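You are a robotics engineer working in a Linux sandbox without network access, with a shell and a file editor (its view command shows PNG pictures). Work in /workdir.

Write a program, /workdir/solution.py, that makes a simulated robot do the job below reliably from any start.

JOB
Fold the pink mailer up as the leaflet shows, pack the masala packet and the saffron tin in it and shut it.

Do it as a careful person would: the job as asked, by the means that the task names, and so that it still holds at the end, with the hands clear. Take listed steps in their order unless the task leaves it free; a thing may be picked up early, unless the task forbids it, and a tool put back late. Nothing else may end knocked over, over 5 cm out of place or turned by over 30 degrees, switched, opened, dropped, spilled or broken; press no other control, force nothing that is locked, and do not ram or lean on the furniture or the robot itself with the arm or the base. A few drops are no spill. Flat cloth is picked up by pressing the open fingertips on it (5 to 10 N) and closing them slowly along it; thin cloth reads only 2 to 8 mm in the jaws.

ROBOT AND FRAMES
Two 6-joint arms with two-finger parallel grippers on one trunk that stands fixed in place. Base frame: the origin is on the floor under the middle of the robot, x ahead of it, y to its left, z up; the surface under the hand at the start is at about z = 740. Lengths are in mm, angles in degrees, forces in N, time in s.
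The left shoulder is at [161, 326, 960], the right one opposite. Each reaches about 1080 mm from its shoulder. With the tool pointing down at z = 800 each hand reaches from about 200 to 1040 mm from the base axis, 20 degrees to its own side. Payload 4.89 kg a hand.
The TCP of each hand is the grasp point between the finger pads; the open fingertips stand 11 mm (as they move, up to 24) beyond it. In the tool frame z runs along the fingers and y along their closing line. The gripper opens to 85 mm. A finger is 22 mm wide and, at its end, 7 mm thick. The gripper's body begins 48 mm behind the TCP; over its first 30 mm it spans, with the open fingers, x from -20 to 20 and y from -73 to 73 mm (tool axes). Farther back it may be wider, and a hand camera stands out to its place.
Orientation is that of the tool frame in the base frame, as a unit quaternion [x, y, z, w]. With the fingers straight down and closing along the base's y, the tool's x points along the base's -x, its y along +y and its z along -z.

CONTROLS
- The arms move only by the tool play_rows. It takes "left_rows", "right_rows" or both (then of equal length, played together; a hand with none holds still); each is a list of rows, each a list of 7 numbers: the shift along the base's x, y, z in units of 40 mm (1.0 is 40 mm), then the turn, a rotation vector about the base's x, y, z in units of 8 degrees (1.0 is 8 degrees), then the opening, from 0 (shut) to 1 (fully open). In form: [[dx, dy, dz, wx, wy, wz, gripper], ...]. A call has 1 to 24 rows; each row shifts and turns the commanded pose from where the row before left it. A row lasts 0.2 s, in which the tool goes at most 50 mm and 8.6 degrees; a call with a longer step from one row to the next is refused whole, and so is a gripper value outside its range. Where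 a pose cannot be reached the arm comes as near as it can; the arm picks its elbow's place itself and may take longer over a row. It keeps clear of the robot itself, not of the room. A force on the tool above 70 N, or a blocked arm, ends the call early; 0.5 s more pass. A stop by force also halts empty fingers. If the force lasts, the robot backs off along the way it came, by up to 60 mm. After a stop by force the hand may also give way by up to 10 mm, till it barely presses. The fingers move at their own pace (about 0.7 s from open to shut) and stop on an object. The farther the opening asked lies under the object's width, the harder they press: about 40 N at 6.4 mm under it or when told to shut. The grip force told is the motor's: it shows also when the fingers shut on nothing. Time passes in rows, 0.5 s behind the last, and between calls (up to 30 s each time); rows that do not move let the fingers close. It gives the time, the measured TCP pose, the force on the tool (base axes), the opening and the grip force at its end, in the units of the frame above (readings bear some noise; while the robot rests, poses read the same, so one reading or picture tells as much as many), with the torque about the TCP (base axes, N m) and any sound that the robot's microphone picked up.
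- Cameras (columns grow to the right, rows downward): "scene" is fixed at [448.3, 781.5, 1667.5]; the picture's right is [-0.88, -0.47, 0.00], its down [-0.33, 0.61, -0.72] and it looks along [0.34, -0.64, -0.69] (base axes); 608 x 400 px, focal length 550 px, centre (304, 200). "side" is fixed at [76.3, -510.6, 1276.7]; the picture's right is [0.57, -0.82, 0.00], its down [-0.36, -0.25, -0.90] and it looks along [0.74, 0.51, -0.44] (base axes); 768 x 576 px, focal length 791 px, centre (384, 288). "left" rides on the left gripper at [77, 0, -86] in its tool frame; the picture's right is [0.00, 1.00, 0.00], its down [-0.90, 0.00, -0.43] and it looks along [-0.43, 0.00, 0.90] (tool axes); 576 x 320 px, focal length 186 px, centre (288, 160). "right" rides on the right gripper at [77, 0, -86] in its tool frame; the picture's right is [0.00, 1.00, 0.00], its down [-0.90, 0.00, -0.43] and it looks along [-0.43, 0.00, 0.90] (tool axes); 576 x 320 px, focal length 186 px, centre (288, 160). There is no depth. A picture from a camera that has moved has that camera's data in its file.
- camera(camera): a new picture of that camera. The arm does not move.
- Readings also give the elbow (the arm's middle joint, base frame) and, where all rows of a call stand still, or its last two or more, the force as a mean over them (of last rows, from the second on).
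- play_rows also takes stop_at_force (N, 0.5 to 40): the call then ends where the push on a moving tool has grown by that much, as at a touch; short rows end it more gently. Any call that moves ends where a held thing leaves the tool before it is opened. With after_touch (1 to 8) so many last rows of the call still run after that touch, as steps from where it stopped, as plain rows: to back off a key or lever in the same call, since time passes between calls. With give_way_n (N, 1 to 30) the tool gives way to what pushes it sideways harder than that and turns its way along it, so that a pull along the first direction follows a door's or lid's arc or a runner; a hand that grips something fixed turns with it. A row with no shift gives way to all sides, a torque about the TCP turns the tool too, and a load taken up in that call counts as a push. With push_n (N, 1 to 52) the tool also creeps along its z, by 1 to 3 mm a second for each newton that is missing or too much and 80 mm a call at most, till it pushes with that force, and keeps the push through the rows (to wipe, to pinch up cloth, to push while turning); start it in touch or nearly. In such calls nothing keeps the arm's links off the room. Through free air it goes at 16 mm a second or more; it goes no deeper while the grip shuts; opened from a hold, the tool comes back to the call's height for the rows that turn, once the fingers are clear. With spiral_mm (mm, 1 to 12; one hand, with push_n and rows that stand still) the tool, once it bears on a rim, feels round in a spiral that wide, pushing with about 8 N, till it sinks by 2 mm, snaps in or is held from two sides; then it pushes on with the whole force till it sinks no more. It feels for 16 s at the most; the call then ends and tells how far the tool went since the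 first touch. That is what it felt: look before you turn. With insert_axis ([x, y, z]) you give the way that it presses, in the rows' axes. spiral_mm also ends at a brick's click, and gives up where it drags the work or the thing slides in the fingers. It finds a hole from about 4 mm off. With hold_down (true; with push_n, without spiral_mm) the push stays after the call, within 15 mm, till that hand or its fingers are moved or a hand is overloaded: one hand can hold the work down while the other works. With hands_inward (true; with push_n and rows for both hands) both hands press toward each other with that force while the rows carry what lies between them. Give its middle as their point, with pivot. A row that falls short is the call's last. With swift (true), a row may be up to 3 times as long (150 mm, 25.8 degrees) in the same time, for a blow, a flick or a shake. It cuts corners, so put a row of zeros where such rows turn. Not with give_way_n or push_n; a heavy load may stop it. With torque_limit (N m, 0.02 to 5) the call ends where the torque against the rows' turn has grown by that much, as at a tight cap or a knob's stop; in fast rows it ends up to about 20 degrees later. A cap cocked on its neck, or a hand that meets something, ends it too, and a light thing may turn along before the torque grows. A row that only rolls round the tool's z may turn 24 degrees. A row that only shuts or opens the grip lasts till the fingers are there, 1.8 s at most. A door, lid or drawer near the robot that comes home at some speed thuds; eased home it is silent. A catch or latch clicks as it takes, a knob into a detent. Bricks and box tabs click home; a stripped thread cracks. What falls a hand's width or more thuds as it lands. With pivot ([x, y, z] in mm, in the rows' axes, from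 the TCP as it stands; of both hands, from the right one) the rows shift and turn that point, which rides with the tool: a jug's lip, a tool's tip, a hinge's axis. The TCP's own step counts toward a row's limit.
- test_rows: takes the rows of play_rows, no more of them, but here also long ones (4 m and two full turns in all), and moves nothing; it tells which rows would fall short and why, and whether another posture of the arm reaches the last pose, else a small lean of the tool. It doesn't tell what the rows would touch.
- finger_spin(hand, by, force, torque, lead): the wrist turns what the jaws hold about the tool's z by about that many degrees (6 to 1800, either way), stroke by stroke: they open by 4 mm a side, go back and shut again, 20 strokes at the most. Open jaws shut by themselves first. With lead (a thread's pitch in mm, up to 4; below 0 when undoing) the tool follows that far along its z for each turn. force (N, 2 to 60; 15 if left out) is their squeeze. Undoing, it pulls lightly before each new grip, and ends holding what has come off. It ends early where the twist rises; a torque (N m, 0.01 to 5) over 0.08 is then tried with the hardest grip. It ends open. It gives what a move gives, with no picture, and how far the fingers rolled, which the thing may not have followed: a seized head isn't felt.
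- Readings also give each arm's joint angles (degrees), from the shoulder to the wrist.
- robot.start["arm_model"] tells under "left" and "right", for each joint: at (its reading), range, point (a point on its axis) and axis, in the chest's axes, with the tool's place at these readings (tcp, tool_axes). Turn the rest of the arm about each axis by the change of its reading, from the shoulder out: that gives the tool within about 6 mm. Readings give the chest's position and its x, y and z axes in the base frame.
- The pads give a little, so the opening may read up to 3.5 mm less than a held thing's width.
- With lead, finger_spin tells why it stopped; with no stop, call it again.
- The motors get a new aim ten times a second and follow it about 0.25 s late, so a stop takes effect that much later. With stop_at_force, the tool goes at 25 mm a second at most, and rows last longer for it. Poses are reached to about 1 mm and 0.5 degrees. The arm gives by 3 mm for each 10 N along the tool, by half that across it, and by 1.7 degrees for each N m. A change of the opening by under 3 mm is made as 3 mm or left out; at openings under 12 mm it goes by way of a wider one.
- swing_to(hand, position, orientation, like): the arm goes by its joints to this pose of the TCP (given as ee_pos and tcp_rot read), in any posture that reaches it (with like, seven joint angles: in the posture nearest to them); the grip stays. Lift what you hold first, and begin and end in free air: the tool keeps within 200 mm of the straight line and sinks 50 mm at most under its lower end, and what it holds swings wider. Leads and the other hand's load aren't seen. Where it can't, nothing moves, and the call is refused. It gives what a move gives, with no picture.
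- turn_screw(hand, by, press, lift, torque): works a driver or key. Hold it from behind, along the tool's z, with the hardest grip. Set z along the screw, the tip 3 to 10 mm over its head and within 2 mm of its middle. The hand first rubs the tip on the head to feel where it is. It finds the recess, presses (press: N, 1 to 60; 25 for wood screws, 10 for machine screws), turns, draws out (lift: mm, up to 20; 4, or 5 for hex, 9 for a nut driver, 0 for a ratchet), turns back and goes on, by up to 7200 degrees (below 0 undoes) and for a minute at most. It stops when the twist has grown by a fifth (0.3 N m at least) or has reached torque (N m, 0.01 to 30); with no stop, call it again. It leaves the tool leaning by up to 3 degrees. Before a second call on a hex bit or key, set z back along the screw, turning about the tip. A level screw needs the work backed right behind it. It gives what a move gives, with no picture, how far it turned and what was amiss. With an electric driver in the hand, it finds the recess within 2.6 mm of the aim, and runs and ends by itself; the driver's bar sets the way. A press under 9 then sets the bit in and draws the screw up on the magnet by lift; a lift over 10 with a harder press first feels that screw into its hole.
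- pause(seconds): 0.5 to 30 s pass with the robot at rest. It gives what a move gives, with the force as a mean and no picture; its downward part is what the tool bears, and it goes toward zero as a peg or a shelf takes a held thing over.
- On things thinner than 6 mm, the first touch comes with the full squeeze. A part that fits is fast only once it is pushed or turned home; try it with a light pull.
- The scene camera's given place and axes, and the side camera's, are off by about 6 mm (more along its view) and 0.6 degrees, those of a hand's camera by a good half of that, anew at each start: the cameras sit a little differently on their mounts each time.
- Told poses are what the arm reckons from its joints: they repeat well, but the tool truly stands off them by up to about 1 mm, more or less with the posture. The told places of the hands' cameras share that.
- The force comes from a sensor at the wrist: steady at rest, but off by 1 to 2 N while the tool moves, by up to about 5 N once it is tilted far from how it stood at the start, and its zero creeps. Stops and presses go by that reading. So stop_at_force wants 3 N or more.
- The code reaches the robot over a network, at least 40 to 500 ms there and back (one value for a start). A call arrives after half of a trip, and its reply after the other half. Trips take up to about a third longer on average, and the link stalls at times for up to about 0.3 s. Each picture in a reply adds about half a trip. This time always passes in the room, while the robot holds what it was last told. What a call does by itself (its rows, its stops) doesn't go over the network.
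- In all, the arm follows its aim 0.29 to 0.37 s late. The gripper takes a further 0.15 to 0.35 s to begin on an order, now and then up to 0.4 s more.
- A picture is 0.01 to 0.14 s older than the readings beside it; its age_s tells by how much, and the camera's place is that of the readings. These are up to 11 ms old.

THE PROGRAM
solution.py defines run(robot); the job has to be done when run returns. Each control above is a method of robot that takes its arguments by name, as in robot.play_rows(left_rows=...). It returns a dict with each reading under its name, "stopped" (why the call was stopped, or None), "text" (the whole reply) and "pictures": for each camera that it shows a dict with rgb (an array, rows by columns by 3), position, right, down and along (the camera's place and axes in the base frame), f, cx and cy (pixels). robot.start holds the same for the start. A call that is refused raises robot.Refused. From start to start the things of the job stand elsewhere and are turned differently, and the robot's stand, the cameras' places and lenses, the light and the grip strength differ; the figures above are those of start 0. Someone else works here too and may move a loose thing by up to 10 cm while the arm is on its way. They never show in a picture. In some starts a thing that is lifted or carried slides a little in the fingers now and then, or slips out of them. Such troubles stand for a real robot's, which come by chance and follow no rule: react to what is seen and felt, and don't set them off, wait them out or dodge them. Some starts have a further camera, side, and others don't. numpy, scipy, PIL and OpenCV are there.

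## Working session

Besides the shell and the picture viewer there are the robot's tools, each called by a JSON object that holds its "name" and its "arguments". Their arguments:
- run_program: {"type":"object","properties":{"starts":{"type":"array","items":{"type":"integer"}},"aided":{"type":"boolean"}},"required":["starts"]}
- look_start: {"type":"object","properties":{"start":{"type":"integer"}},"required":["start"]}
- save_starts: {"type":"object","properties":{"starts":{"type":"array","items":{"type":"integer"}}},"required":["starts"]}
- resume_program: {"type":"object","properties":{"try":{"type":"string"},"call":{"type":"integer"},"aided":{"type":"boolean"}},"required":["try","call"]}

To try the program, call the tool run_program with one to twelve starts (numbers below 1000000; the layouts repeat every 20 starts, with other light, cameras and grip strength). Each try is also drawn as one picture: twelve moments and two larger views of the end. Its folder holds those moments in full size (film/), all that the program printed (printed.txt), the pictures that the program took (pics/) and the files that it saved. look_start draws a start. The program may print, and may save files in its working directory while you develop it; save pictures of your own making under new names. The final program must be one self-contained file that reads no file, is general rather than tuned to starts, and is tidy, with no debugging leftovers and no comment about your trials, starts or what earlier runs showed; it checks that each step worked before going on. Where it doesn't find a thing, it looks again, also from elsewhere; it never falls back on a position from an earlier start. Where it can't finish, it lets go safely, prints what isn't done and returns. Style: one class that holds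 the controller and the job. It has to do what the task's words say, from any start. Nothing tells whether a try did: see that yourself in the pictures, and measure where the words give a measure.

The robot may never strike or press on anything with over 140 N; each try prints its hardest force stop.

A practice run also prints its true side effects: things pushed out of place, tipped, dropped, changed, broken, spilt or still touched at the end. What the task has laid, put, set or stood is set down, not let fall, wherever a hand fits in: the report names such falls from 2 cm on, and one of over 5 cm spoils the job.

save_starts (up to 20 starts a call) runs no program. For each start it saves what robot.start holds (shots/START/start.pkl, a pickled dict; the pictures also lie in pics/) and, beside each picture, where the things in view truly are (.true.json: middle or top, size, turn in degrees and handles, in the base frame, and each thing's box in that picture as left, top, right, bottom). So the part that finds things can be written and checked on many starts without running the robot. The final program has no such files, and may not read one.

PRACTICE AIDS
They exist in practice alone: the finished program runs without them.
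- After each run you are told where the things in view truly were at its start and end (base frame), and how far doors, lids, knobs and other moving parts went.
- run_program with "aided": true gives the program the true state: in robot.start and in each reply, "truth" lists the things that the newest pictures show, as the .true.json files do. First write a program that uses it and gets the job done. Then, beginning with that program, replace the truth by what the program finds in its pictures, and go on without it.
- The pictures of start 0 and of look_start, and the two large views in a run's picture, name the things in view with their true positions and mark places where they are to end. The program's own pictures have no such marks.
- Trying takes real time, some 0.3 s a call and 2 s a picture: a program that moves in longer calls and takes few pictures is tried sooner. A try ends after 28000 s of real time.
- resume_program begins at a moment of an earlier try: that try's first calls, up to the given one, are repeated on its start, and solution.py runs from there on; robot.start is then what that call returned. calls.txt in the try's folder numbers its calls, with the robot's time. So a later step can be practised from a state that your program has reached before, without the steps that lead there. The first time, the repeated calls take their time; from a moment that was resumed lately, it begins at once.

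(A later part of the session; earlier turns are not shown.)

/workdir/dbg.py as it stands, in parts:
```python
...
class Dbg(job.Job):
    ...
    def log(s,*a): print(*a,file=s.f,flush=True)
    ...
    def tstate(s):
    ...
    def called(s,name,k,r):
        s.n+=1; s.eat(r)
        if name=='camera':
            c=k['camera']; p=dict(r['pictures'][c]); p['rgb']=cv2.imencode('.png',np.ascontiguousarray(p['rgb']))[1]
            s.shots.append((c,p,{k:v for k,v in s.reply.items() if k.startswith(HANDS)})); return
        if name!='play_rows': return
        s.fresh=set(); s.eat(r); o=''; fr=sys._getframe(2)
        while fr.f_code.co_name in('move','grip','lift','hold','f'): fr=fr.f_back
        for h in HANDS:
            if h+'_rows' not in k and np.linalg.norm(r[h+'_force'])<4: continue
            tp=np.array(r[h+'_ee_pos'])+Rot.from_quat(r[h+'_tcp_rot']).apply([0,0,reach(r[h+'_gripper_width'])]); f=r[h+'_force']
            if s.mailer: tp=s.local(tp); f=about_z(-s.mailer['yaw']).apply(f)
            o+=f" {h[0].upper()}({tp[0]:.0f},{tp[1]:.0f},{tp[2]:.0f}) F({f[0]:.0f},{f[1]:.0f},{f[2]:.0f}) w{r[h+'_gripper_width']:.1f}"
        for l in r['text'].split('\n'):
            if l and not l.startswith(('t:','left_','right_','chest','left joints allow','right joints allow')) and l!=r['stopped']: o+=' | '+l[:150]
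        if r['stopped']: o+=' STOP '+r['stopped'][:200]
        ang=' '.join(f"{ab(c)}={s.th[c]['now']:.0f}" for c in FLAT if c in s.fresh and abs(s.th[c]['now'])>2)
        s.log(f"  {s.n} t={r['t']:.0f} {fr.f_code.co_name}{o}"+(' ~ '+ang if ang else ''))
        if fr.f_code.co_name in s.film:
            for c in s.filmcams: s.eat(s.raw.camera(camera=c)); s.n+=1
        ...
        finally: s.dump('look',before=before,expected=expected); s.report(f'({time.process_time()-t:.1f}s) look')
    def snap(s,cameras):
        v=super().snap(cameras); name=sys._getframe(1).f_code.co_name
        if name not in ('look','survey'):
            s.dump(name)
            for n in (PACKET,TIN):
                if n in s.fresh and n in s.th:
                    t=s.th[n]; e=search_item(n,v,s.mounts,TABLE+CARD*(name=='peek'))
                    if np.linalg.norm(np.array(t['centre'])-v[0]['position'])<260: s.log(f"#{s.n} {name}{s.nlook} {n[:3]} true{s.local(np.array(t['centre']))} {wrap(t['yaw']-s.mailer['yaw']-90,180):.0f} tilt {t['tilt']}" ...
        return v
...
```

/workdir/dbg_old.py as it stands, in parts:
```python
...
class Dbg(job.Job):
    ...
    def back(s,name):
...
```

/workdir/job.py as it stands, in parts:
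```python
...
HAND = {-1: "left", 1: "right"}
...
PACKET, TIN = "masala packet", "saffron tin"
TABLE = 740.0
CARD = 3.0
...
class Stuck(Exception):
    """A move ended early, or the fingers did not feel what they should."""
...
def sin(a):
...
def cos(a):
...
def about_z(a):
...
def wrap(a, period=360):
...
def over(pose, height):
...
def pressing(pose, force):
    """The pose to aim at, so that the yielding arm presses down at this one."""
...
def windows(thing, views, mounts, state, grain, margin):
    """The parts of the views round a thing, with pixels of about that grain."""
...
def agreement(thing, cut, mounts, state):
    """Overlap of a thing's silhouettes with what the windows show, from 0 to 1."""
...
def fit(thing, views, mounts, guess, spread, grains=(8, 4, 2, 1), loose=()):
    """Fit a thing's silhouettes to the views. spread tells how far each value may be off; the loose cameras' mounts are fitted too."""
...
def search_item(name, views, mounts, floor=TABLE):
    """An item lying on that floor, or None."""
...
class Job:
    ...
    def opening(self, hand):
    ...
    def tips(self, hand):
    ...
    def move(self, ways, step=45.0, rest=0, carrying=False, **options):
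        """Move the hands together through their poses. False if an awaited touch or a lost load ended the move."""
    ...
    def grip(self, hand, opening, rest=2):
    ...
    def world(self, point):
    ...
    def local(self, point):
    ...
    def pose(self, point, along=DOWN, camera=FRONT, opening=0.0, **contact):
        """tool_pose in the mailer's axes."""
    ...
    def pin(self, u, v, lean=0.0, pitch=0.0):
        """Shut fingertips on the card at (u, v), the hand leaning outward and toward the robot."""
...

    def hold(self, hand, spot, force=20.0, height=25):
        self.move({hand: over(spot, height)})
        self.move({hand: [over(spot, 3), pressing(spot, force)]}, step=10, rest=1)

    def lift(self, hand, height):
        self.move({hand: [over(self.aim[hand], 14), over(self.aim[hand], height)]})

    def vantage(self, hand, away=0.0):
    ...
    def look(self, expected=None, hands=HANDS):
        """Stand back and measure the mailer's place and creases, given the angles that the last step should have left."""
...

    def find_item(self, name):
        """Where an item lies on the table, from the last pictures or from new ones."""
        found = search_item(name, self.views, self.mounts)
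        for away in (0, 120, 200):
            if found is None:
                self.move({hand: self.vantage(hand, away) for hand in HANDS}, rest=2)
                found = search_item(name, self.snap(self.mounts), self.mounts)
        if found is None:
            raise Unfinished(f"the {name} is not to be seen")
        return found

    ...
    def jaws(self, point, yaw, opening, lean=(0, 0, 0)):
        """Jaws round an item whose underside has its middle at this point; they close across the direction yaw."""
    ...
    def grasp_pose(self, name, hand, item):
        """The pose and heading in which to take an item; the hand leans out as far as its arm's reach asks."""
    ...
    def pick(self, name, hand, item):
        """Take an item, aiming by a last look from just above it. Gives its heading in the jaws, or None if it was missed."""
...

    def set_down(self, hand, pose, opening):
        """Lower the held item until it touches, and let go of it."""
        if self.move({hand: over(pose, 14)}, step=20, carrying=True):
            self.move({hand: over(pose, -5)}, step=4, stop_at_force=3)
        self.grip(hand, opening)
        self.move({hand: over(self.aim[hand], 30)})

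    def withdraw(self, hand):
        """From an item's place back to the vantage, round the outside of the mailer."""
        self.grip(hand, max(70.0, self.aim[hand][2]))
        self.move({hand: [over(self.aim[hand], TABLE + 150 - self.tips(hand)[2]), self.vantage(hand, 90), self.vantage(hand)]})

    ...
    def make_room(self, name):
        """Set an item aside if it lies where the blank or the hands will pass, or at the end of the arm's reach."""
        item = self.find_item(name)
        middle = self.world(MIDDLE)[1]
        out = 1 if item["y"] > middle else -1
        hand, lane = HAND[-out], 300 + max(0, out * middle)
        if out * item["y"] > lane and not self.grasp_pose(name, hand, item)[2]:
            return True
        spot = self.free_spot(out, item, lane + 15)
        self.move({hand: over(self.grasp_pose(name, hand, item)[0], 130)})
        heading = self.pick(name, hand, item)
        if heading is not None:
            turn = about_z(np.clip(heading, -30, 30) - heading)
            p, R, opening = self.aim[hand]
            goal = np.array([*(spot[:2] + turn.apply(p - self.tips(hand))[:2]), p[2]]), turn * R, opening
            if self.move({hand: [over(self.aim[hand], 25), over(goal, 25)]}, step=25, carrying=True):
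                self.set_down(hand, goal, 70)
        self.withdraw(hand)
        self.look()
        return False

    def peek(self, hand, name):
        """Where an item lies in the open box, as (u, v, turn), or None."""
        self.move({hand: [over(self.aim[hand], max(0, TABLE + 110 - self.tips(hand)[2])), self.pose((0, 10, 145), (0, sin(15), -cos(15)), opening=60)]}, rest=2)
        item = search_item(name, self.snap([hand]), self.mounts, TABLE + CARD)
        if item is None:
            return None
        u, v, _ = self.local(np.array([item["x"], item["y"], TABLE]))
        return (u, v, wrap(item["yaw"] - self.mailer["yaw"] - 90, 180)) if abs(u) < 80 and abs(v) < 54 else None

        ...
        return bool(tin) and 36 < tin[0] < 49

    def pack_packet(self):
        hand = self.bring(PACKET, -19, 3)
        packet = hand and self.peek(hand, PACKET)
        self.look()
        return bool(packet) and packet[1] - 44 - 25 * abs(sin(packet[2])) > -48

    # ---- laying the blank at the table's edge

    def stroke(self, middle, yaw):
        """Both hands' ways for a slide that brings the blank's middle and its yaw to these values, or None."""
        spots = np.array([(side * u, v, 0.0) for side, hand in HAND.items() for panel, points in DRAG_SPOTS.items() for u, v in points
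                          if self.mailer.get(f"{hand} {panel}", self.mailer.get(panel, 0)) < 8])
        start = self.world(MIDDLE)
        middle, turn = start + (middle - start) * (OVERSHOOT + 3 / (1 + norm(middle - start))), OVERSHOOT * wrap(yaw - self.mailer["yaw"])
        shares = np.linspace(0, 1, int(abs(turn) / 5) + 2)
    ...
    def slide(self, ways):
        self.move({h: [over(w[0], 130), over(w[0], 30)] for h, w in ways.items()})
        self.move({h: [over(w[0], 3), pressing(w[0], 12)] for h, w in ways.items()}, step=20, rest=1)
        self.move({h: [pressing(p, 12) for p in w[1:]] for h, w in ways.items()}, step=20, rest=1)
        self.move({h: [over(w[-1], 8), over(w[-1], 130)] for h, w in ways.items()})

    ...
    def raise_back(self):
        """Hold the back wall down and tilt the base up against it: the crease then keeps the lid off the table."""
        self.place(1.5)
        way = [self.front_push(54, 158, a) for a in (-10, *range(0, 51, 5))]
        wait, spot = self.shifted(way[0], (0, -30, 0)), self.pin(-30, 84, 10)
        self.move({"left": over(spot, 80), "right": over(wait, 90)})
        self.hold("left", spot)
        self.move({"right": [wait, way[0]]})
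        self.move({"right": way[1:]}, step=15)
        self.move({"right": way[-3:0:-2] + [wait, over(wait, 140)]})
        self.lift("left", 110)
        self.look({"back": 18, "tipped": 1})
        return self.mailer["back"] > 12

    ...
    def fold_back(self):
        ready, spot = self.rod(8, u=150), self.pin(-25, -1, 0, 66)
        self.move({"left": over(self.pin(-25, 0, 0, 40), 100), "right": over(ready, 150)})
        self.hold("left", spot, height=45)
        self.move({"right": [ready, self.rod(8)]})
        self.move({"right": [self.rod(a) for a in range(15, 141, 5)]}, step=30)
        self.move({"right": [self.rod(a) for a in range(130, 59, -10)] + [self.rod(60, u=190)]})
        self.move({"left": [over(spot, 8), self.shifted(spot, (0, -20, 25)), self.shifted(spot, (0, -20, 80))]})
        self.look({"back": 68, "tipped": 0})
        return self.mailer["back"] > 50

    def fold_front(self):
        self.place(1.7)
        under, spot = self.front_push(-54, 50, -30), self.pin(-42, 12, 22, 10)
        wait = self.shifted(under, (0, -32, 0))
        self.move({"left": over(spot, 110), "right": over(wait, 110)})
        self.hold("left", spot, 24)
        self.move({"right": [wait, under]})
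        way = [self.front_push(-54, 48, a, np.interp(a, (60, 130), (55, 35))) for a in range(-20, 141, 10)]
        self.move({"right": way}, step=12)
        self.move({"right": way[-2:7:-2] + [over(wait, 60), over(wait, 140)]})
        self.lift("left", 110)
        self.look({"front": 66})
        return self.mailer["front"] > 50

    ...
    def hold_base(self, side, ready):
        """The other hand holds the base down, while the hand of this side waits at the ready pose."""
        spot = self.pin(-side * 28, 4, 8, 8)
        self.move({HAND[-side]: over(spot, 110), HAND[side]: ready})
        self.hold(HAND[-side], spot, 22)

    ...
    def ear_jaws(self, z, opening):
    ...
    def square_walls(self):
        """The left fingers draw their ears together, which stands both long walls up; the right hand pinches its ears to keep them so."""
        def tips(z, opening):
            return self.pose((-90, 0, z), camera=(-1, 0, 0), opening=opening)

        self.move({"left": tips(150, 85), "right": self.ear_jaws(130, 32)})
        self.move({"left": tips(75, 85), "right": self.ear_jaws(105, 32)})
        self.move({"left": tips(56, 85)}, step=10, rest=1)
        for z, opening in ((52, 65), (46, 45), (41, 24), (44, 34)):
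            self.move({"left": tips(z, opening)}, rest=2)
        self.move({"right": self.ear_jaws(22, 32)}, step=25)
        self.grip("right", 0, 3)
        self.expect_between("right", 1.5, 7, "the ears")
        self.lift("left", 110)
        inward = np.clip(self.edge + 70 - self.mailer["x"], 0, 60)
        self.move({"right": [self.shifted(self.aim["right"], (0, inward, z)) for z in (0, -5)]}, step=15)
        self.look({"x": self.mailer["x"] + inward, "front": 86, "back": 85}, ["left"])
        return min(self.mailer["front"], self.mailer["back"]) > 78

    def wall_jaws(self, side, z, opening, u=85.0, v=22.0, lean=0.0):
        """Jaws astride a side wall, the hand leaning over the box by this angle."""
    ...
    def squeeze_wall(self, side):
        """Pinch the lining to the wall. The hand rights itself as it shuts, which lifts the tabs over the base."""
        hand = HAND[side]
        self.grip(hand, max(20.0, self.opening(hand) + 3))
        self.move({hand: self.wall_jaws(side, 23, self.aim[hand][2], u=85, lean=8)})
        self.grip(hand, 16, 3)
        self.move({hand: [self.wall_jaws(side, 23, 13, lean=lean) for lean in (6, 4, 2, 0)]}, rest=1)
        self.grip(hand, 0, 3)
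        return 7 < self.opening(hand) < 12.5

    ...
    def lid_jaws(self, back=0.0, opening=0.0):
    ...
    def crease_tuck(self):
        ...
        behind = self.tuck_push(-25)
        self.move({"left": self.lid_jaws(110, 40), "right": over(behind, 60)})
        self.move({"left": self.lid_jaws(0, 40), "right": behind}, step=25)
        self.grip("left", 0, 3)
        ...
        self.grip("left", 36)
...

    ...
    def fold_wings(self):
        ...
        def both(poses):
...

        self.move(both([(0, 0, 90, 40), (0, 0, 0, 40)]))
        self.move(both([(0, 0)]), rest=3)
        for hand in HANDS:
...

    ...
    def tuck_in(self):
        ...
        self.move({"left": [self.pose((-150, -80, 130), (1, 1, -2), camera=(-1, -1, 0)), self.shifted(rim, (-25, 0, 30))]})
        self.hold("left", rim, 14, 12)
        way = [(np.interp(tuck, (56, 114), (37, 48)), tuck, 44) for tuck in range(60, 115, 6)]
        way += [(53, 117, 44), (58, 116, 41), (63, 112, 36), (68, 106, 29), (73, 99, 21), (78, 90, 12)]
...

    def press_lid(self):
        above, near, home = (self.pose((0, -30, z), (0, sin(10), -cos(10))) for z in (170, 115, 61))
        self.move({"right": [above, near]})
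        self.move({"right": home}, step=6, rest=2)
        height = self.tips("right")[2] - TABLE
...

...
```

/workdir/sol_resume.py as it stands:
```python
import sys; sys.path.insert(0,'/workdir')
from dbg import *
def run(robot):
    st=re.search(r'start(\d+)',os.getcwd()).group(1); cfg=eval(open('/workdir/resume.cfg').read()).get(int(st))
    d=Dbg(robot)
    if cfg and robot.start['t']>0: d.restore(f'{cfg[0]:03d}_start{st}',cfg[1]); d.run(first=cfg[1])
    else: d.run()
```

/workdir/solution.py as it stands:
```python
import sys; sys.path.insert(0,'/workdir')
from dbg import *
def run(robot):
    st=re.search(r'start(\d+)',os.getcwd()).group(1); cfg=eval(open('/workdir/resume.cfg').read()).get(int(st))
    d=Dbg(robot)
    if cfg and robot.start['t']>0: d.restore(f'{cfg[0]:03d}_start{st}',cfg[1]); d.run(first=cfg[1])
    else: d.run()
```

View /workdir/v/s.png

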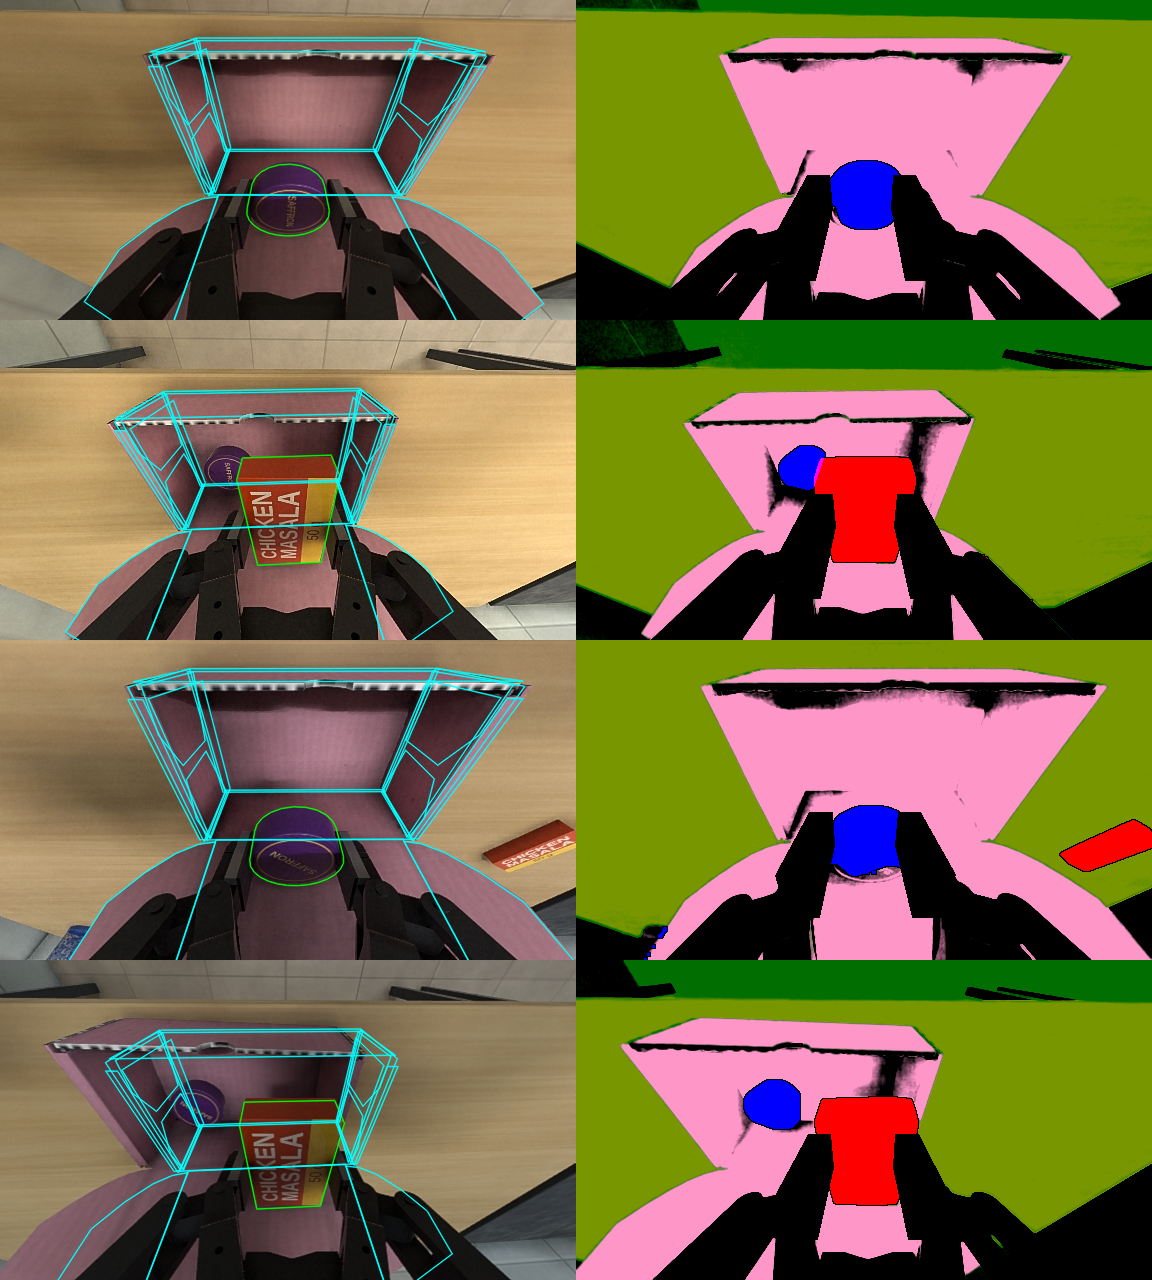

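```bash
cd /workdir && python3 - <<'E'
s=open('job.py').read()
def rep(a,b,n=1):
    global s
    assert s.count(a)>=1,a
    s=s.replace(a,b)
def block(a,b,new):
    global s
    i=s.index(a); j=s.index(b,i); s=s[:i]+new+s[j:]
rep('''        self.grip(hand, max(20.0, self.opening(hand) + 3))
        self.move({hand: self.wall_jaws(side, 23, self.aim[hand][2], u=85, lean=8)})
''','''        self.grip(hand, np.clip(self.opening(hand) + 4, 20, 46), 0)
        self.move({hand: self.wall_jaws(side, 23, self.aim[hand][2], lean=8)})
''')
block("    def hold(self","    def lift(",'''    def hold(self, hand, spot, force=20.0, height=25):
        self.move({hand: over(spot, height)})
        self.move({hand: [over(spot, 3), pressing(spot, force)]}, step=10, rest=1)
        self.confirm()

''')
rep('''    def find_item(self, name):''','''    def relocate(self, cameras):
        """The mailer's place in new pictures from where the hands are, and whether it has been moved."""
        views = self.snap(cameras)
        state = fit("mailer", views, self.mounts, self.mailer, {"x": 30, "y": 30, "yaw": 10}, (8, 4, 2))[0]
        cut = windows("mailer", views, self.mounts, self.mailer, 4, 30)
        before, after = (agreement("mailer", cut, self.mounts, s) for s in (self.mailer, state))
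        shift = np.hypot(state["x"] - self.mailer["x"], state["y"] - self.mailer["y"]) + 2 * abs(state["yaw"] - self.mailer["yaw"])
        return state, before, after, shift

    def confirm(self):
        """A look from where the hands are, for the mailer may have been moved since the last one."""
        state, before, after, shift = self.relocate(self.mounts)
        if before < 0.6 or shift > 9 and after > before + 0.03:
            raise Stuck("the mailer has been moved")

    def find_item(self, name):''')
rep('''        self.move({h: [over(w[0], 130), over(w[0], 30)] for h, w in ways.items()})
        self.move({h: [over(w[0], 3), pressing(w[0], 12)] for h, w in ways.items()}, step=20, rest=1)
''','''        self.move({h: [over(w[0], 130), over(w[0], 30)] for h, w in ways.items()}, rest=1)
        self.confirm()
        self.move({h: [over(w[0], 3), pressing(w[0], 12)] for h, w in ways.items()}, step=20, rest=1)
''')
rep('''        self.move({"left": over(spot, 80), "right": over(wait, 90)})
''','''        self.approach({"left": over(spot, 80), "right": over(wait, 90)})
''')
rep('''self.move({"left": over(self.pin(-25, 0, 0, 40), 100)''','''self.approach({"left": over(self.pin(-25, 0, 0, 40), 100)''')
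rep('''self.move({"left": over(spot, 110), "right": over(wait, 110)})''','''self.approach({"left": over(spot, 110), "right": over(wait, 110)})''')
rep('''self.move({HAND[-side]: over(spot, 110), HAND[side]: ready})''','''self.approach({HAND[-side]: over(spot, 90), HAND[side]: ready})''')
rep('''self.move({"left": tips(75, 85), "right": self.ear_jaws(105, 32)})''','''self.approach({"left": tips(75, 85), "right": self.ear_jaws(105, 32)})''')
rep('''        self.move({h: [over(w[0], 130), over(w[0], 30)] for h, w in ways.items()}, rest=1)
        self.confirm()
''','''        self.approach({h: [over(w[0], 130), over(w[0], 30)] for h, w in ways.items()})
''')
rep('''self.move({"left": self.lid_jaws(110, 40), "right": over(behind, 60)})''','''self.approach({"left": self.lid_jaws(95, 40), "right": over(behind, 50)})''')
rep('''        self.move(both([(0, 0, 90, 40), (0, 0, 0, 40)]))
''','''        self.approach(both([(0, 0, 80, 40)]))
        self.move(both([(0, 0, 0, 40)]))
''')
rep('''        self.move({"right": [above, near]})
''','''        self.approach({"right": [above, near]})
''')
rep('''    def find_item(self, name):''','''    def approach(self, ways):
        self.move(ways, rest=2)
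        self.confirm()

    def find_item(self, name):''')
rep('''        self.hold("left", rim, 14, 12)
''','''        self.move({"left": [over(rim, 12), over(rim, 3), pressing(rim, 14)]}, step=10, rest=1)
''')
block("    def set_down(self","    def withdraw(",'''    def carry(self, hand, way):
        """Whether the item is still in the jaws at the end of this way."""
        return self.move({hand: way}, step=25, rest=2, carrying=True) and self.opening(hand) > 45

    def set_down(self, hand, pose, opening):
        """Lower the held item until it touches, and let go of it, unless it has met something on the way."""
        self.move({hand: over(pose, -5)}, step=10, stop_at_force=4)
        if self.aim[hand][0][2] > pose[0][2] + 14 and self.opening(hand) > 45:
            return False
        self.grip(hand, opening)
        self.move({hand: over(self.aim[hand], 30)})
        return True

''')
rep('''            if self.move({hand: [over(self.aim[hand], 25), over(goal, 25)]}, step=25, carrying=True):
                self.set_down(hand, goal, 70)
''','''            taken = self.aim[hand]
            if self.carry(hand, [over(taken, 18), over(goal, 18)]) and not self.set_down(hand, goal, 70):
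                self.put_back(hand, [taken, over(taken, 18), over(goal, 18)])
''')
rep('''    def withdraw(self, hand):''','''    def put_back(self, hand, way):
        """Take the item back along the way that it came."""
        if self.carry(hand, way[:0:-1]):
            self.set_down(hand, way[0], 70)

    def withdraw(self, hand):''')
block("    def peek(self","    # ---- laying",'''    def in_box(self, item):
        """An item's place in the mailer's axes, with its turn from lying front to back."""
        u, v, _ = self.local(np.array([item["x"], item["y"], TABLE]))
        return np.array([u, v, wrap(item["yaw"] - self.mailer["yaw"] - 90, 180)])

    def peek(self, hand, name):
        """Where an item lies in the open box, or None."""
        self.approach({hand: [over(self.aim[hand], max(0, TABLE + 110 - self.tips(hand)[2])), self.pose((0, 10, 145), (0, sin(15), -cos(15)), opening=60)]})
        item = search_item(name, [view for view in self.views if view["camera"] == hand], self.mounts, TABLE + CARD)
        return None if item is None or (abs(self.in_box(item)[:2]) > (80, 54)).any() else self.in_box(item)

    def box_jaws(self, u, v, turn=0.0, opening=43.0):
        return self.jaws(self.world((u, v, CARD)), self.mailer["yaw"] + 90 + turn, opening, about_z(self.mailer["yaw"]).apply((u / 380, 0, 0)))

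    def bring(self, name, u, v):
        """Carry an item from the table into the box. Gives the hand that has reached the box, or None."""
        item = self.find_item(name)
        side = -1 if item["y"] > self.mailer["y"] else 1
        hand = HAND[side]
        self.move({hand: [self.vantage(hand, 90), over(self.grasp_pose(name, hand, item)[0], 130)]})
        if self.pick(name, hand, item) is not None:
            beside = self.jaws(self.world((side * 220, -10, 0)), self.mailer["yaw"] + 90, 43)
            way = [self.aim[hand], over(self.aim[hand], 18), over(beside, 18), over(beside, 85), over(self.box_jaws(u, -8), 82)]
            if self.carry(hand, way[1:]):
                state, before, after, shift = self.relocate([hand])
                held = search_item(name, self.views, self.mounts, self.tips(hand)[2] - 3) if name == PACKET else None
                slip = 0.0 if held is None else self.in_box(held)[1] + 8
                if shift < 9 and abs(slip) < 22:
                    place = self.box_jaws(u, v - slip)
                    if not self.carry(hand, [over(place, 75)]) or self.set_down(hand, place, 57):
                        return hand
                self.put_back(hand, way)
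        self.withdraw(hand)
        return None

    def pack_tin(self):
        """The open jaws fit only the middle of the box: the tin is set down there and pushed on to the right."""
        hand = self.bring(TIN, 15, 20)
        tin = hand and self.peek(hand, TIN)
        if tin is not None:
            way = [(tin[0] - 44, 100), (tin[0] - 44, 14), (10, 14), (2, 14), (2, 110)]
            self.move({hand: [self.pose((u, tin[1] + 3, z), (0, sin(15), -cos(15))) for u, z in way[:1]]}, rest=2)
            self.move({hand: [self.pose((u, tin[1] + 3, z), (0, sin(15), -cos(15))) for u, z in way[1:]]}, step=15)
            tin = self.peek(hand, TIN)
        self.look()
        return tin is not None and 36 < tin[0] < 49

    def pack_packet(self):
        hand = self.bring(PACKET, -19, 3)
        packet = hand and self.peek(hand, PACKET)
        self.look()
        return packet is not None and packet[1] - 44 - 25 * abs(sin(packet[2])) > -48

''')
open('job.py','w').write(s)
s=open('dbg.py').read()
rep('''    def snap(s,cameras):''','''    def relocate(s,cameras):
        r=super().relocate(cameras); t=s.tstate(); m=s.mailer; fr=sys._getframe(1)
        while fr.f_code.co_name in('confirm','approach','hold','hold_base'): fr=fr.f_back
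        s.log(f"#c {s.n} {fr.f_code.co_name}{s.nlook} {r[1]:.2f}>{r[2]:.2f} shift {r[3]:.1f}"+(f" true {np.hypot(m['x']-t['x'],m['y']-t['y'])+2*abs(wrap(m['yaw']-t['yaw'])):.1f} err({r[0]['x']-t['x']:.1f},{r[0]['y']-t['y']:.1f},{wrap(r[0]['yaw']-t['yaw']):.1f})" if t else '')); return r
    def in_box(s,item):
        r=super().in_box(item); name=sys._getframe(1).f_code.co_name; n=PACKET if 'packet' in s.label else TIN; t=s.th.get(n); l=f"#i {name} {r}"+(f" true {s.local(np.array(t['centre']))} {wrap(t['yaw']-s.mailer['yaw']-90,180):.0f} tilt {t['tilt']}" if t else '')
        if l!=getattr(s,'lastl',0): s.log(l)
        s.lastl=l; return r
    def snap(s,cameras):''')
rep("            for n in (PACKET,TIN):\n                if n in s.fresh","            for n in (PACKET,TIN)*(name=='pick'):\n                if n in s.fresh")
rep("in('move','grip','lift','hold','f')","in('move','grip','lift','hold','f','approach','carry')")
open('dbg.py','w').write(s)
E
sed -i 's/d.log(.== 11.)//' solution.py; cat solution.py | head -3; python3 -c "import dbg"; python3 kchk.py | head -5
```

```text
import sys; sys.path.insert(0,'/workdir')
from dbg import *
def run(robot):
offsets
672 100 140 -90 ('right', 'approach') limit 0 (j3) sing 57 err 698.4 w1x 185 table 0
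672 100 140 -90 ('right', 'look') limit 0 (j4) sing 77 err 720.4 w1x 172 table 334
672 100 140 -90 ('right', 'crease_tuck') limit 0 (j4) sing 75 err 739.9 w1x 330 table 369
672 100 140 -90 ('right', 'fold_wings') limit 0 (j4) sing 55 err 645.1 w1x 382 table 168
```

{"name": "run_program", "arguments": {"starts": [20,21,23,26,27,28], "aided": true}}

```text
start 20: the program ran to its end; ended at 589 s after 426 calls; force stops 0; side effects: none; picture: runs/033_start20/film.png
truly, at the start (base frame, mm): pink mailer middle [784.0, -75.0, 741.0], turned 28.0 degrees; masala packet middle [1009.0, 354.0, 749.0], turned 14.0 degrees; pink mailer inside top [782.0, -71.0, 743.0], turned 28.0 degrees; saffron tin middle [863.0, -256.0, 749.0], turned -104.0 degrees
truly, at the end (base frame, mm): pink mailer left wall top middle [699.0, 84.0, 807.0], turned to 89.4 degrees (shut 90.0, open 0.0); pink mailer right wall top middle [705.0, -86.0, 807.0], turned to 90.1 degrees (shut 90.0, open 0.0); pink mailer left outer wall middle [699.0, 88.0, 774.0], turned to 89.6 degrees (shut 90.0, open 0.0); pink mailer left lid wing middle [701.0, 76.0, 780.0], turned to 89.1 degrees (shut 90.0, open 0.0); pink mailer right lid wing middle [706.0, -78.0, 780.0], turned to 89.1 degrees (shut 90.0, open 0.0); pink mailer left inner wall middle [699.0, 80.0, 775.0], turned to 89.9 degrees (shut 90.0, open 0.0); pink mailer right outer wall middle [705.0, -89.0, 774.0], turned to 89.6 degrees (shut 90.0, open 0.0); pink mailer right inner wall middle [705.0, -82.0, 775.0], turned to 89.3 degrees (shut 90.0, open 0.0); pink mailer front wall middle [648.0, -3.0, 774.0], turned to 89.3 degrees (shut 90.0, open 0.0); pink mailer lid middle [702.0, -1.0, 804.0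], turned to 91.5 degrees (shut 90.0, open 0.0)
truly, parts that move: pink mailer right lid wing turns from 90 (shut) to 0 (open) degrees: 0 at the start, -0.7 to 95 on the way, 89.1 at the end; pink mailer left front ear turns from 90 (shut) to 0 (open) degrees: -0 at the start, -0 to 154.6 on the way, 89.5 at the end; pink mailer lid turns from 90 (shut) to 0 (open) degrees: -0 at the start, -1.3 to 91.5 on the way, 91.5 at the end; pink mailer front wall turns from 90 (shut) to 0 (open) degrees: 0 at the start, 0 to 133.9 on the way, 89.3 at the end; pink mailer right back ear turns from 90 (shut) to 0 (open) degrees: 0 at the start, -0.5 to 155.7 on the way, 89.5 at the end; pink mailer back wall turns from 90 (shut) to 0 (open) degrees: -0 at the start, -0.1 to 134.4 on the way, 91.2 at the end; pink mailer tuck flap turns from 90 (shut) to 0 (open) degrees: -0 at the start, -0 to 114.2 on the way, 88.1 at the end; pink mailer left outer wall turns from 90 (shut) to 0 (open) degrees: -0 at the start, -0.1 to 95.4 on the way, 89.6 at the end
The mailer is folded, packed and shut.

start 21: the program ran to its end; ended at 543 s after 426 calls; force stops 0; side effects: none; picture: runs/033_start21/film.png
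truly, at the start (base frame, mm): pink mailer middle [719.0, 15.0, 741.0], turned -112.0 degrees; masala packet middle [824.0, 294.0, 749.0], turned 30.0 degrees; pink mailer inside top [723.0, 13.0, 743.0], turned -112.0 degrees; saffron tin middle [733.0, -262.0, 749.0], turned -19.0 degrees; pink mailer right inner wall middle [646.0, -163.0, 741.0], turned to 0.0 degrees (shut 90.0, open 0.0); pink mailer right wall top middle [660.0, -130.0, 741.0], turned to 0.0 degrees (shut 90.0, open 0.0); pink mailer right outer wall middle [673.0, -97.0, 741.0], turned to -0.0 degrees (shut 90.0, open 0.0); pink mailer right back ear middle [757.0, -118.0, 741.0], turned to 0.0 degrees (shut 90.0, open 0.0); pink mailer left inner wall middle [793.0, 192.0, 741.0], turned to 0.0 degrees (shut 90.0, open 0.0); pink mailer right front ear middle [599.0, -54.0, 741.0], turned to -0.0 degrees (shut 90.0, open 0.0); pink mailer left front ear middle [682.0, 148.0, 741.0], turned to -0.0 degrees (shut 90.0, open 0.0); pink mailer left wall top middle [779.0, 160.0, 741.0], turned to 0.0 degrees (shut 90.0, open 0.0); pink mailer right lid wing middle [840.0, -144.0, 741.0], turned to 0.0 degrees (shut 90.0, open 0.0); pink mailer left outer wall middle [766.0, 127.0, 741.0], turned to -0.0 degrees (shut 90.0, open 0.0); pink mailer back wall middle [800.0, -18.0, 741.0], turned to -0.0 degrees (shut 90.0, open 0.0); pink mailer front wall middle [640.0, 47.0, 741.0], turned to 0.0 degrees (shut 90.0, open 0.0)
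truly, at the end (base frame, mm): pink mailer middle [648.0, -4.0, 741.0], turned -88.0 degrees; pink mailer left wall top middle [645.0, 81.0, 806.0], turned to 90.5 degrees (shut 90.0, open 0.0); pink mailer right wall top middle [651.0, -89.0, 807.0], turned to 89.0 degrees (shut 90.0, open 0.0); pink mailer left outer wall middle [645.0, 85.0, 774.0], turned to 89.6 degrees (shut 90.0, open 0.0); pink mailer left lid wing middle [647.0, 74.0, 780.0], turned to 89.1 degrees (shut 90.0, open 0.0); pink mailer right lid wing middle [653.0, -81.0, 780.0], turned to 89.1 degrees (shut 90.0, open 0.0); pink mailer right outer wall middle [652.0, -92.0, 774.0], turned to 89.6 degrees (shut 90.0, open 0.0); pink mailer left inner wall middle [645.0, 78.0, 774.0], turned to 88.9 degrees (shut 90.0, open 0.0); pink mailer right inner wall middle [651.0, -85.0, 775.0], turned to 90.4 degrees (shut 90.0, open 0.0); pink mailer front wall middle [594.0, -6.0, 774.0], turned to 89.3 degrees (shut 90.0, open 0.0); pink mailer tuck flap middle [597.0, -6.0, 773.0], turned to 88.1 degrees (shut 90.0, open 0.0); pink mailer lid middle [649.0, -4.0, 804.0], turned to 91.5 degrees (shut 90.0, open 0.0); pink mailer back wall middle [702.0, -2.0, 774.0], turned to 91.0 degrees (shut 90.0, open 0.0)
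truly, parts that move: pink mailer right inner wall turns from 90 (shut) to 0 (open) degrees: 0 at the start, 0 to 109.7 on the way, 90.4 at the end; pink mailer right wall top turns from 90 (shut) to 0 (open) degrees: 0 at the start, -0.5 to 99 on the way, 89 at the end; pink mailer right outer wall turns from 90 (shut) to 0 (open) degrees: -0 at the start, -0.1 to 94.7 on the way, 89.6 at the end; pink mailer right back ear turns from 90 (shut) to 0 (open) degrees: 0 at the start, -0.3 to 155.4 on the way, 89.5 at the end; pink mailer left inner wall turns from 90 (shut) to 0 (open) degrees: 0 at the start, 0 to 109.6 on the way, 88.9 at the end; pink mailer right front ear turns from 90 (shut) to 0 (open) degrees: -0 at the start, -1.3 to 153.1 on the way, 89.5 at the end; pink mailer left front ear turns from 90 (shut) to 0 (open) degrees: -0 at the start, -1.3 to 154.4 on the way, 89.5 at the end; pink mailer left wall top turns from 90 (shut) to 0 (open) degrees: 0 at the start, -0.5 to 92.8 on the way, 90.5 at the end
The mailer is folded, packed and shut.

start 23: the program ran to its end; ended at 534 s after 420 calls; force stops 0; side effects: none; picture: runs/033_start23/film.png
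truly, at the start (base frame, mm): pink mailer middle [848.0, 31.0, 741.0], turned 50.0 degrees; masala packet middle [753.0, 338.0, 749.0], turned -120.0 degrees; pink mailer inside top [845.0, 34.0, 743.0], turned 50.0 degrees; saffron tin middle [815.0, -307.0, 749.0], turned -15.0 degrees; pink mailer tuck flap middle [656.0, 195.0, 741.0], turned to -0.0 degrees (shut 90.0, open 0.0); pink mailer left inner wall middle [723.0, -115.0, 741.0], turned to 0.0 degrees (shut 90.0, open 0.0); pink mailer right lid wing middle [783.0, 219.0, 741.0], turned to 0.0 degrees (shut 90.0, open 0.0); pink mailer left wall top middle [746.0, -88.0, 741.0], turned to 0.0 degrees (shut 90.0, open 0.0); pink mailer lid middle [717.0, 142.0, 741.0], turned to -0.0 degrees (shut 90.0, open 0.0); pink mailer left outer wall middle [769.0, -61.0, 741.0], turned to -0.0 degrees (shut 90.0, open 0.0); pink mailer left front ear middle [842.0, -107.0, 741.0], turned to -0.0 degrees (shut 90.0, open 0.0); pink mailer left lid wing middle [652.0, 66.0, 741.0], turned to 0.0 degrees (shut 90.0, open 0.0); pink mailer right back ear middle [854.0, 169.0, 741.0], turned to 0.0 degrees (shut 90.0, open 0.0); pink mailer back wall middle [782.0, 87.0, 741.0], turned to -0.0 degrees (shut 90.0, open 0.0); pink mailer left back ear middle [712.0, 4.0, 741.0], turned to 0.0 degrees (shut 90.0, open 0.0); pink mailer right outer wall middle [926.0, 123.0, 741.0], turned to -0.0 degrees (shut 90.0, open 0.0)
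truly, at the end (base frame, mm): pink mailer left wall top middle [699.0, 86.0, 807.0], turned to 88.3 degrees (shut 90.0, open 0.0); pink mailer right wall top middle [703.0, -85.0, 807.0], turned to 89.7 degrees (shut 90.0, open 0.0); pink mailer left outer wall middle [698.0, 89.0, 774.0], turned to 89.6 degrees (shut 90.0, open 0.0); pink mailer left lid wing middle [700.0, 78.0, 780.0], turned to 89.1 degrees (shut 90.0, open 0.0); pink mailer left inner wall middle [699.0, 82.0, 775.0], turned to 91.1 degrees (shut 90.0, open 0.0); pink mailer right outer wall middle [703.0, -88.0, 774.0], turned to 89.6 degrees (shut 90.0, open 0.0); pink mailer right inner wall middle [703.0, -81.0, 775.0], turned to 89.7 degrees (shut 90.0, open 0.0); pink mailer front wall middle [646.0, -1.0, 774.0], turned to 89.2 degrees (shut 90.0, open 0.0); pink mailer lid middle [701.0, 1.0, 804.0], turned to 91.5 degrees (shut 90.0, open 0.0)
truly, parts that move: pink mailer tuck flap turns from 90 (shut) to 0 (open) degrees: -0 at the start, -0 to 113.6 on the way, 88.1 at the end; pink mailer left inner wall turns from 90 (shut) to 0 (open) degrees: 0 at the start, 0 to 109.5 on the way, 91.1 at the end; pink mailer right lid wing turns from 90 (shut) to 0 (open) degrees: 0 at the start, -0.8 to 94.5 on the way, 89.1 at the end; pink mailer left wall top turns from 90 (shut) to 0 (open) degrees: 0 at the start, -0.3 to 91.2 on the way, 88.3 at the end; pink mailer lid turns from 90 (shut) to 0 (open) degrees: -0 at the start, -2 to 91.5 on the way, 91.5 at the end; pink mailer left outer wall turns from 90 (shut) to 0 (open) degrees: -0 at the start, -0 to 95.8 on the way, 89.6 at the end; pink mailer left front ear turns from 90 (shut) to 0 (open) degrees: -0 at the start, -0 to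 156.4 on the way, 89.5 at the end; pink mailer left lid wing turns from 90 (shut) to 0 (open) degrees: 0 at the start, 0 to 98.2 on the way, 89.1 at the end
The mailer is folded, packed and shut.

start 26: the program ran to its end; ended at 508 s after 381 calls; force stops 0; side effects: none; picture: runs/033_start26/film.png
truly, at the start (base frame, mm): pink mailer middle [744.0, 56.0, 741.0], turned -123.0 degrees; masala packet middle [719.0, 286.0, 749.0], turned -35.0 degrees; pink mailer inside top [747.0, 53.0, 743.0], turned -123.0 degrees; saffron tin middle [838.0, -333.0, 749.0], turned 179.0 degrees; pink mailer right inner wall middle [638.0, -105.0, 741.0], turned to 0.0 degrees (shut 90.0, open 0.0); pink mailer front wall middle [672.0, 103.0, 741.0], turned to 0.0 degrees (shut 90.0, open 0.0); pink mailer left front ear middle [733.0, 193.0, 741.0], turned to -0.0 degrees (shut 90.0, open 0.0); pink mailer right wall top middle [658.0, -75.0, 741.0], turned to 0.0 degrees (shut 90.0, open 0.0); pink mailer right front ear middle [613.0, 12.0, 741.0], turned to -0.0 degrees (shut 90.0, open 0.0); pink mailer right outer wall middle [677.0, -45.0, 741.0], turned to -0.0 degrees (shut 90.0, open 0.0); pink mailer right back ear middle [755.0, -82.0, 741.0], turned to 0.0 degrees (shut 90.0, open 0.0); pink mailer left outer wall middle [811.0, 157.0, 741.0], turned to -0.0 degrees (shut 90.0, open 0.0); pink mailer left wall top middle [831.0, 186.0, 741.0], turned to 0.0 degrees (shut 90.0, open 0.0); pink mailer left inner wall middle [850.0, 216.0, 741.0], turned to 0.0 degrees (shut 90.0, open 0.0); pink mailer right lid wing middle [831.0, -123.0, 741.0], turned to 0.0 degrees (shut 90.0, open 0.0)
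truly, at the end (base frame, mm): pink mailer right wall top middle [647.0, -87.0, 806.0], turned to 91.3 degrees (shut 90.0, open 0.0); pink mailer left wall top middle [646.0, 84.0, 807.0], turned to 89.2 degrees (shut 90.0, open 0.0); pink mailer right lid wing middle [648.0, -79.0, 780.0], turned to 89.1 degrees (shut 90.0, open 0.0); pink mailer right outer wall middle [647.0, -90.0, 774.0], turned to 89.6 degrees (shut 90.0, open 0.0); pink mailer left outer wall middle [646.0, 87.0, 774.0], turned to 89.6 degrees (shut 90.0, open 0.0); pink mailer right inner wall middle [647.0, -83.0, 774.0], turned to 88.1 degrees (shut 90.0, open 0.0); pink mailer left inner wall middle [646.0, 80.0, 775.0], turned to 90.1 degrees (shut 90.0, open 0.0); pink mailer front wall middle [592.0, -2.0, 774.0], turned to 89.3 degrees (shut 90.0, open 0.0); pink mailer lid middle [647.0, -1.0, 804.0], turned to 91.5 degrees (shut 90.0, open 0.0)
truly, parts that move: pink mailer right inner wall turns from 90 (shut) to 0 (open) degrees: 0 at the start, 0 to 107.7 on the way, 88.1 at the end; pink mailer front wall turns from 90 (shut) to 0 (open) degrees: 0 at the start, 0 to 135.1 on the way, 89.3 at the end; pink mailer left front ear turns from 90 (shut) to 0 (open) degrees: -0 at the start, -1.4 to 150.1 on the way, 89.5 at the end; pink mailer right wall top turns from 90 (shut) to 0 (open) degrees: 0 at the start, -0.4 to 99.1 on the way, 91.3 at the end; pink mailer right front ear turns from 90 (shut) to 0 (open) degrees: -0 at the start, -1.4 to 153.9 on the way, 89.5 at the end; pink mailer right outer wall turns from 90 (shut) to 0 (open) degrees: -0 at the start, -0.1 to 95.5 on the way, 89.6 at the end; pink mailer right back ear turns from 90 (shut) to 0 (open) degrees: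 0 at the start, -0.3 to 155.9 on the way, 89.5 at the end; pink mailer left outer wall turns from 90 (shut) to 0 (open) degrees: -0 at the start, -0 to 94.1 on the way, 89.6 at the end
The mailer is folded, packed and shut.

start 27: the program ran to its end; ended at 717 s after 423 calls; force stops 0; side effects: none; picture: runs/033_start27/film.png
truly, at the start (base frame, mm): pink mailer middle [859.0, 27.0, 741.0], turned 57.0 degrees; masala packet middle [817.0, 444.0, 749.0], turned -34.0 degrees; pink mailer inside top [856.0, 29.0, 743.0], turned 57.0 degrees; saffron tin middle [888.0, -304.0, 749.0], turned -4.0 degrees; pink mailer tuck flap middle [647.0, 164.0, 741.0], turned to -0.0 degrees (shut 90.0, open 0.0); pink mailer left inner wall middle [756.0, -134.0, 741.0], turned to 0.0 degrees (shut 90.0, open 0.0); pink mailer lid middle [715.0, 120.0, 741.0], turned to -0.0 degrees (shut 90.0, open 0.0); pink mailer right lid wing middle [770.0, 205.0, 741.0], turned to 0.0 degrees (shut 90.0, open 0.0); pink mailer left wall top middle [775.0, -105.0, 741.0], turned to 0.0 degrees (shut 90.0, open 0.0); pink mailer left lid wing middle [661.0, 35.0, 741.0], turned to 0.0 degrees (shut 90.0, open 0.0); pink mailer left outer wall middle [794.0, -75.0, 741.0], turned to -0.0 degrees (shut 90.0, open 0.0); pink mailer left back ear middle [729.0, -18.0, 741.0], turned to 0.0 degrees (shut 90.0, open 0.0); pink mailer left front ear middle [872.0, -110.0, 741.0], turned to -0.0 degrees (shut 90.0, open 0.0); pink mailer back wall middle [786.0, 74.0, 741.0], turned to -0.0 degrees (shut 90.0, open 0.0); pink mailer right back ear middle [846.0, 165.0, 741.0], turned to 0.0 degrees (shut 90.0, open 0.0)
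truly, at the end (base frame, mm): pink mailer left wall top middle [692.0, 86.0, 807.0], turned to 88.2 degrees (shut 90.0, open 0.0); pink mailer right wall top middle [693.0, -85.0, 807.0], turned to 88.8 degrees (shut 90.0, open 0.0); pink mailer left lid wing middle [693.0, 78.0, 780.0], turned to 89.1 degrees (shut 90.0, open 0.0); pink mailer left outer wall middle [692.0, 89.0, 774.0], turned to 89.6 degrees (shut 90.0, open 0.0); pink mailer right lid wing middle [695.0, -77.0, 780.0], turned to 89.1 degrees (shut 90.0, open 0.0); pink mailer right outer wall middle [694.0, -88.0, 774.0], turned to 89.6 degrees (shut 90.0, open 0.0); pink mailer left inner wall middle [692.0, 82.0, 775.0], turned to 91.2 degrees (shut 90.0, open 0.0); pink mailer right inner wall middle [693.0, -81.0, 775.0], turned to 90.6 degrees (shut 90.0, open 0.0); pink mailer front wall middle [638.0, 0.0, 774.0], turned to 89.3 degrees (shut 90.0, open 0.0); pink mailer lid middle [693.0, 0.0, 804.0], turned to 91.5 degrees (shut 90.0, open 0.0)
truly, parts that move: pink mailer tuck flap turns from 90 (shut) to 0 (open) degrees: -0 at the start, -0 to 114.9 on the way, 88.1 at the end; pink mailer left inner wall turns from 90 (shut) to 0 (open) degrees: 0 at the start, 0 to 110.3 on the way, 91.2 at the end; pink mailer lid turns from 90 (shut) to 0 (open) degrees: -0 at the start, -1.2 to 91.5 on the way, 91.5 at the end; pink mailer right lid wing turns from 90 (shut) to 0 (open) degrees: 0 at the start, -0.1 to 96.8 on the way, 89.1 at the end; pink mailer left wall top turns from 90 (shut) to 0 (open) degrees: 0 at the start, -0.2 to 88.4 on the way, 88.2 at the end; pink mailer left lid wing turns from 90 (shut) to 0 (open) degrees: 0 at the start, -0.8 to 94.9 on the way, 89.1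 at the end; pink mailer left outer wall turns from 90 (shut) to 0 (open) degrees: -0 at the start, -0.1 to 94.6 on the way, 89.6 at the end; pink mailer left back ear turns from 90 (shut) to 0 (open) degrees: 0 at the start, -0.4 to 151 on the way, 89.5 at the end
The mailer is folded, packed and shut.

start 28: the program ran to its end; ended at 582 s after 381 calls; force stops 0; side effects: none; picture: runs/033_start28/film.png
truly, at the start (base frame, mm): pink mailer middle [728.0, 59.0, 741.0], turned -81.0 degrees; masala packet middle [708.0, 436.0, 749.0], turned -122.0 degrees; pink mailer inside top [732.0, 60.0, 743.0], turned -81.0 degrees; saffron tin middle [791.0, -247.0, 749.0], turned 7.0 degrees; pink mailer left inner wall middle [698.0, 249.0, 741.0], turned to 0.0 degrees (shut 90.0, open 0.0); pink mailer left wall top middle [703.0, 214.0, 741.0], turned to 0.0 degrees (shut 90.0, open 0.0); pink mailer right front ear middle [661.0, -62.0, 741.0], turned to -0.0 degrees (shut 90.0, open 0.0); pink mailer left front ear middle [627.0, 153.0, 741.0], turned to -0.0 degrees (shut 90.0, open 0.0); pink mailer left outer wall middle [709.0, 178.0, 741.0], turned to -0.0 degrees (shut 90.0, open 0.0); pink mailer right inner wall middle [758.0, -131.0, 741.0], turned to 0.0 degrees (shut 90.0, open 0.0); pink mailer right wall top middle [752.0, -96.0, 741.0], turned to 0.0 degrees (shut 90.0, open 0.0); pink mailer right outer wall middle [747.0, -61.0, 741.0], turned to -0.0 degrees (shut 90.0, open 0.0); pink mailer front wall middle [643.0, 46.0, 741.0], turned to 0.0 degrees (shut 90.0, open 0.0); pink mailer left back ear middle [795.0, 180.0, 741.0], turned to 0.0 degrees (shut 90.0, open 0.0)
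truly, at the end (base frame, mm): pink mailer left wall top middle [643.0, 87.0, 807.0], turned to 90.3 degrees (shut 90.0, open 0.0); pink mailer right wall top middle [643.0, -83.0, 806.0], turned to 91.0 degrees (shut 90.0, open 0.0); pink mailer left lid wing middle [645.0, 79.0, 780.0], turned to 89.1 degrees (shut 90.0, open 0.0); pink mailer left outer wall middle [643.0, 90.0, 774.0], turned to 89.6 degrees (shut 90.0, open 0.0); pink mailer right lid wing middle [644.0, -75.0, 780.0], turned to 89.1 degrees (shut 90.0, open 0.0); pink mailer right outer wall middle [643.0, -87.0, 774.0], turned to 89.6 degrees (shut 90.0, open 0.0); pink mailer left inner wall middle [643.0, 83.0, 775.0], turned to 89.1 degrees (shut 90.0, open 0.0); pink mailer right inner wall middle [643.0, -79.0, 774.0], turned to 88.4 degrees (shut 90.0, open 0.0); pink mailer front wall middle [589.0, 2.0, 774.0], turned to 89.2 degrees (shut 90.0, open 0.0); pink mailer lid middle [643.0, 2.0, 804.0], turned to 91.5 degrees (shut 90.0, open 0.0)
truly, parts that move: pink mailer left inner wall turns from 90 (shut) to 0 (open) degrees: 0 at the start, 0 to 105.1 on the way, 89.1 at the end; pink mailer left wall top turns from 90 (shut) to 0 (open) degrees: 0 at the start, -0.5 to 98 on the way, 90.3 at the end; pink mailer right front ear turns from 90 (shut) to 0 (open) degrees: -0 at the start, -0 to 161 on the way, 89.5 at the end; pink mailer left front ear turns from 90 (shut) to 0 (open) degrees: -0 at the start, -0 to 154.7 on the way, 89.5 at the end; pink mailer left outer wall turns from 90 (shut) to 0 (open) degrees: -0 at the start, -0 to 94.3 on the way, 89.6 at the end; pink mailer right inner wall turns from 90 (shut) to 0 (open) degrees: 0 at the start, 0 to 106.1 on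 the way, 88.4 at the end; pink mailer right wall top turns from 90 (shut) to 0 (open) degrees: 0 at the start, -0.5 to 99 on the way, 91 at the end; pink mailer right outer wall turns from 90 (shut) to 0 (open) degrees: -0 at the start, -0.1 to 94.9 on the way, 89.6 at the end
The mailer is folded, packed and shut.
```

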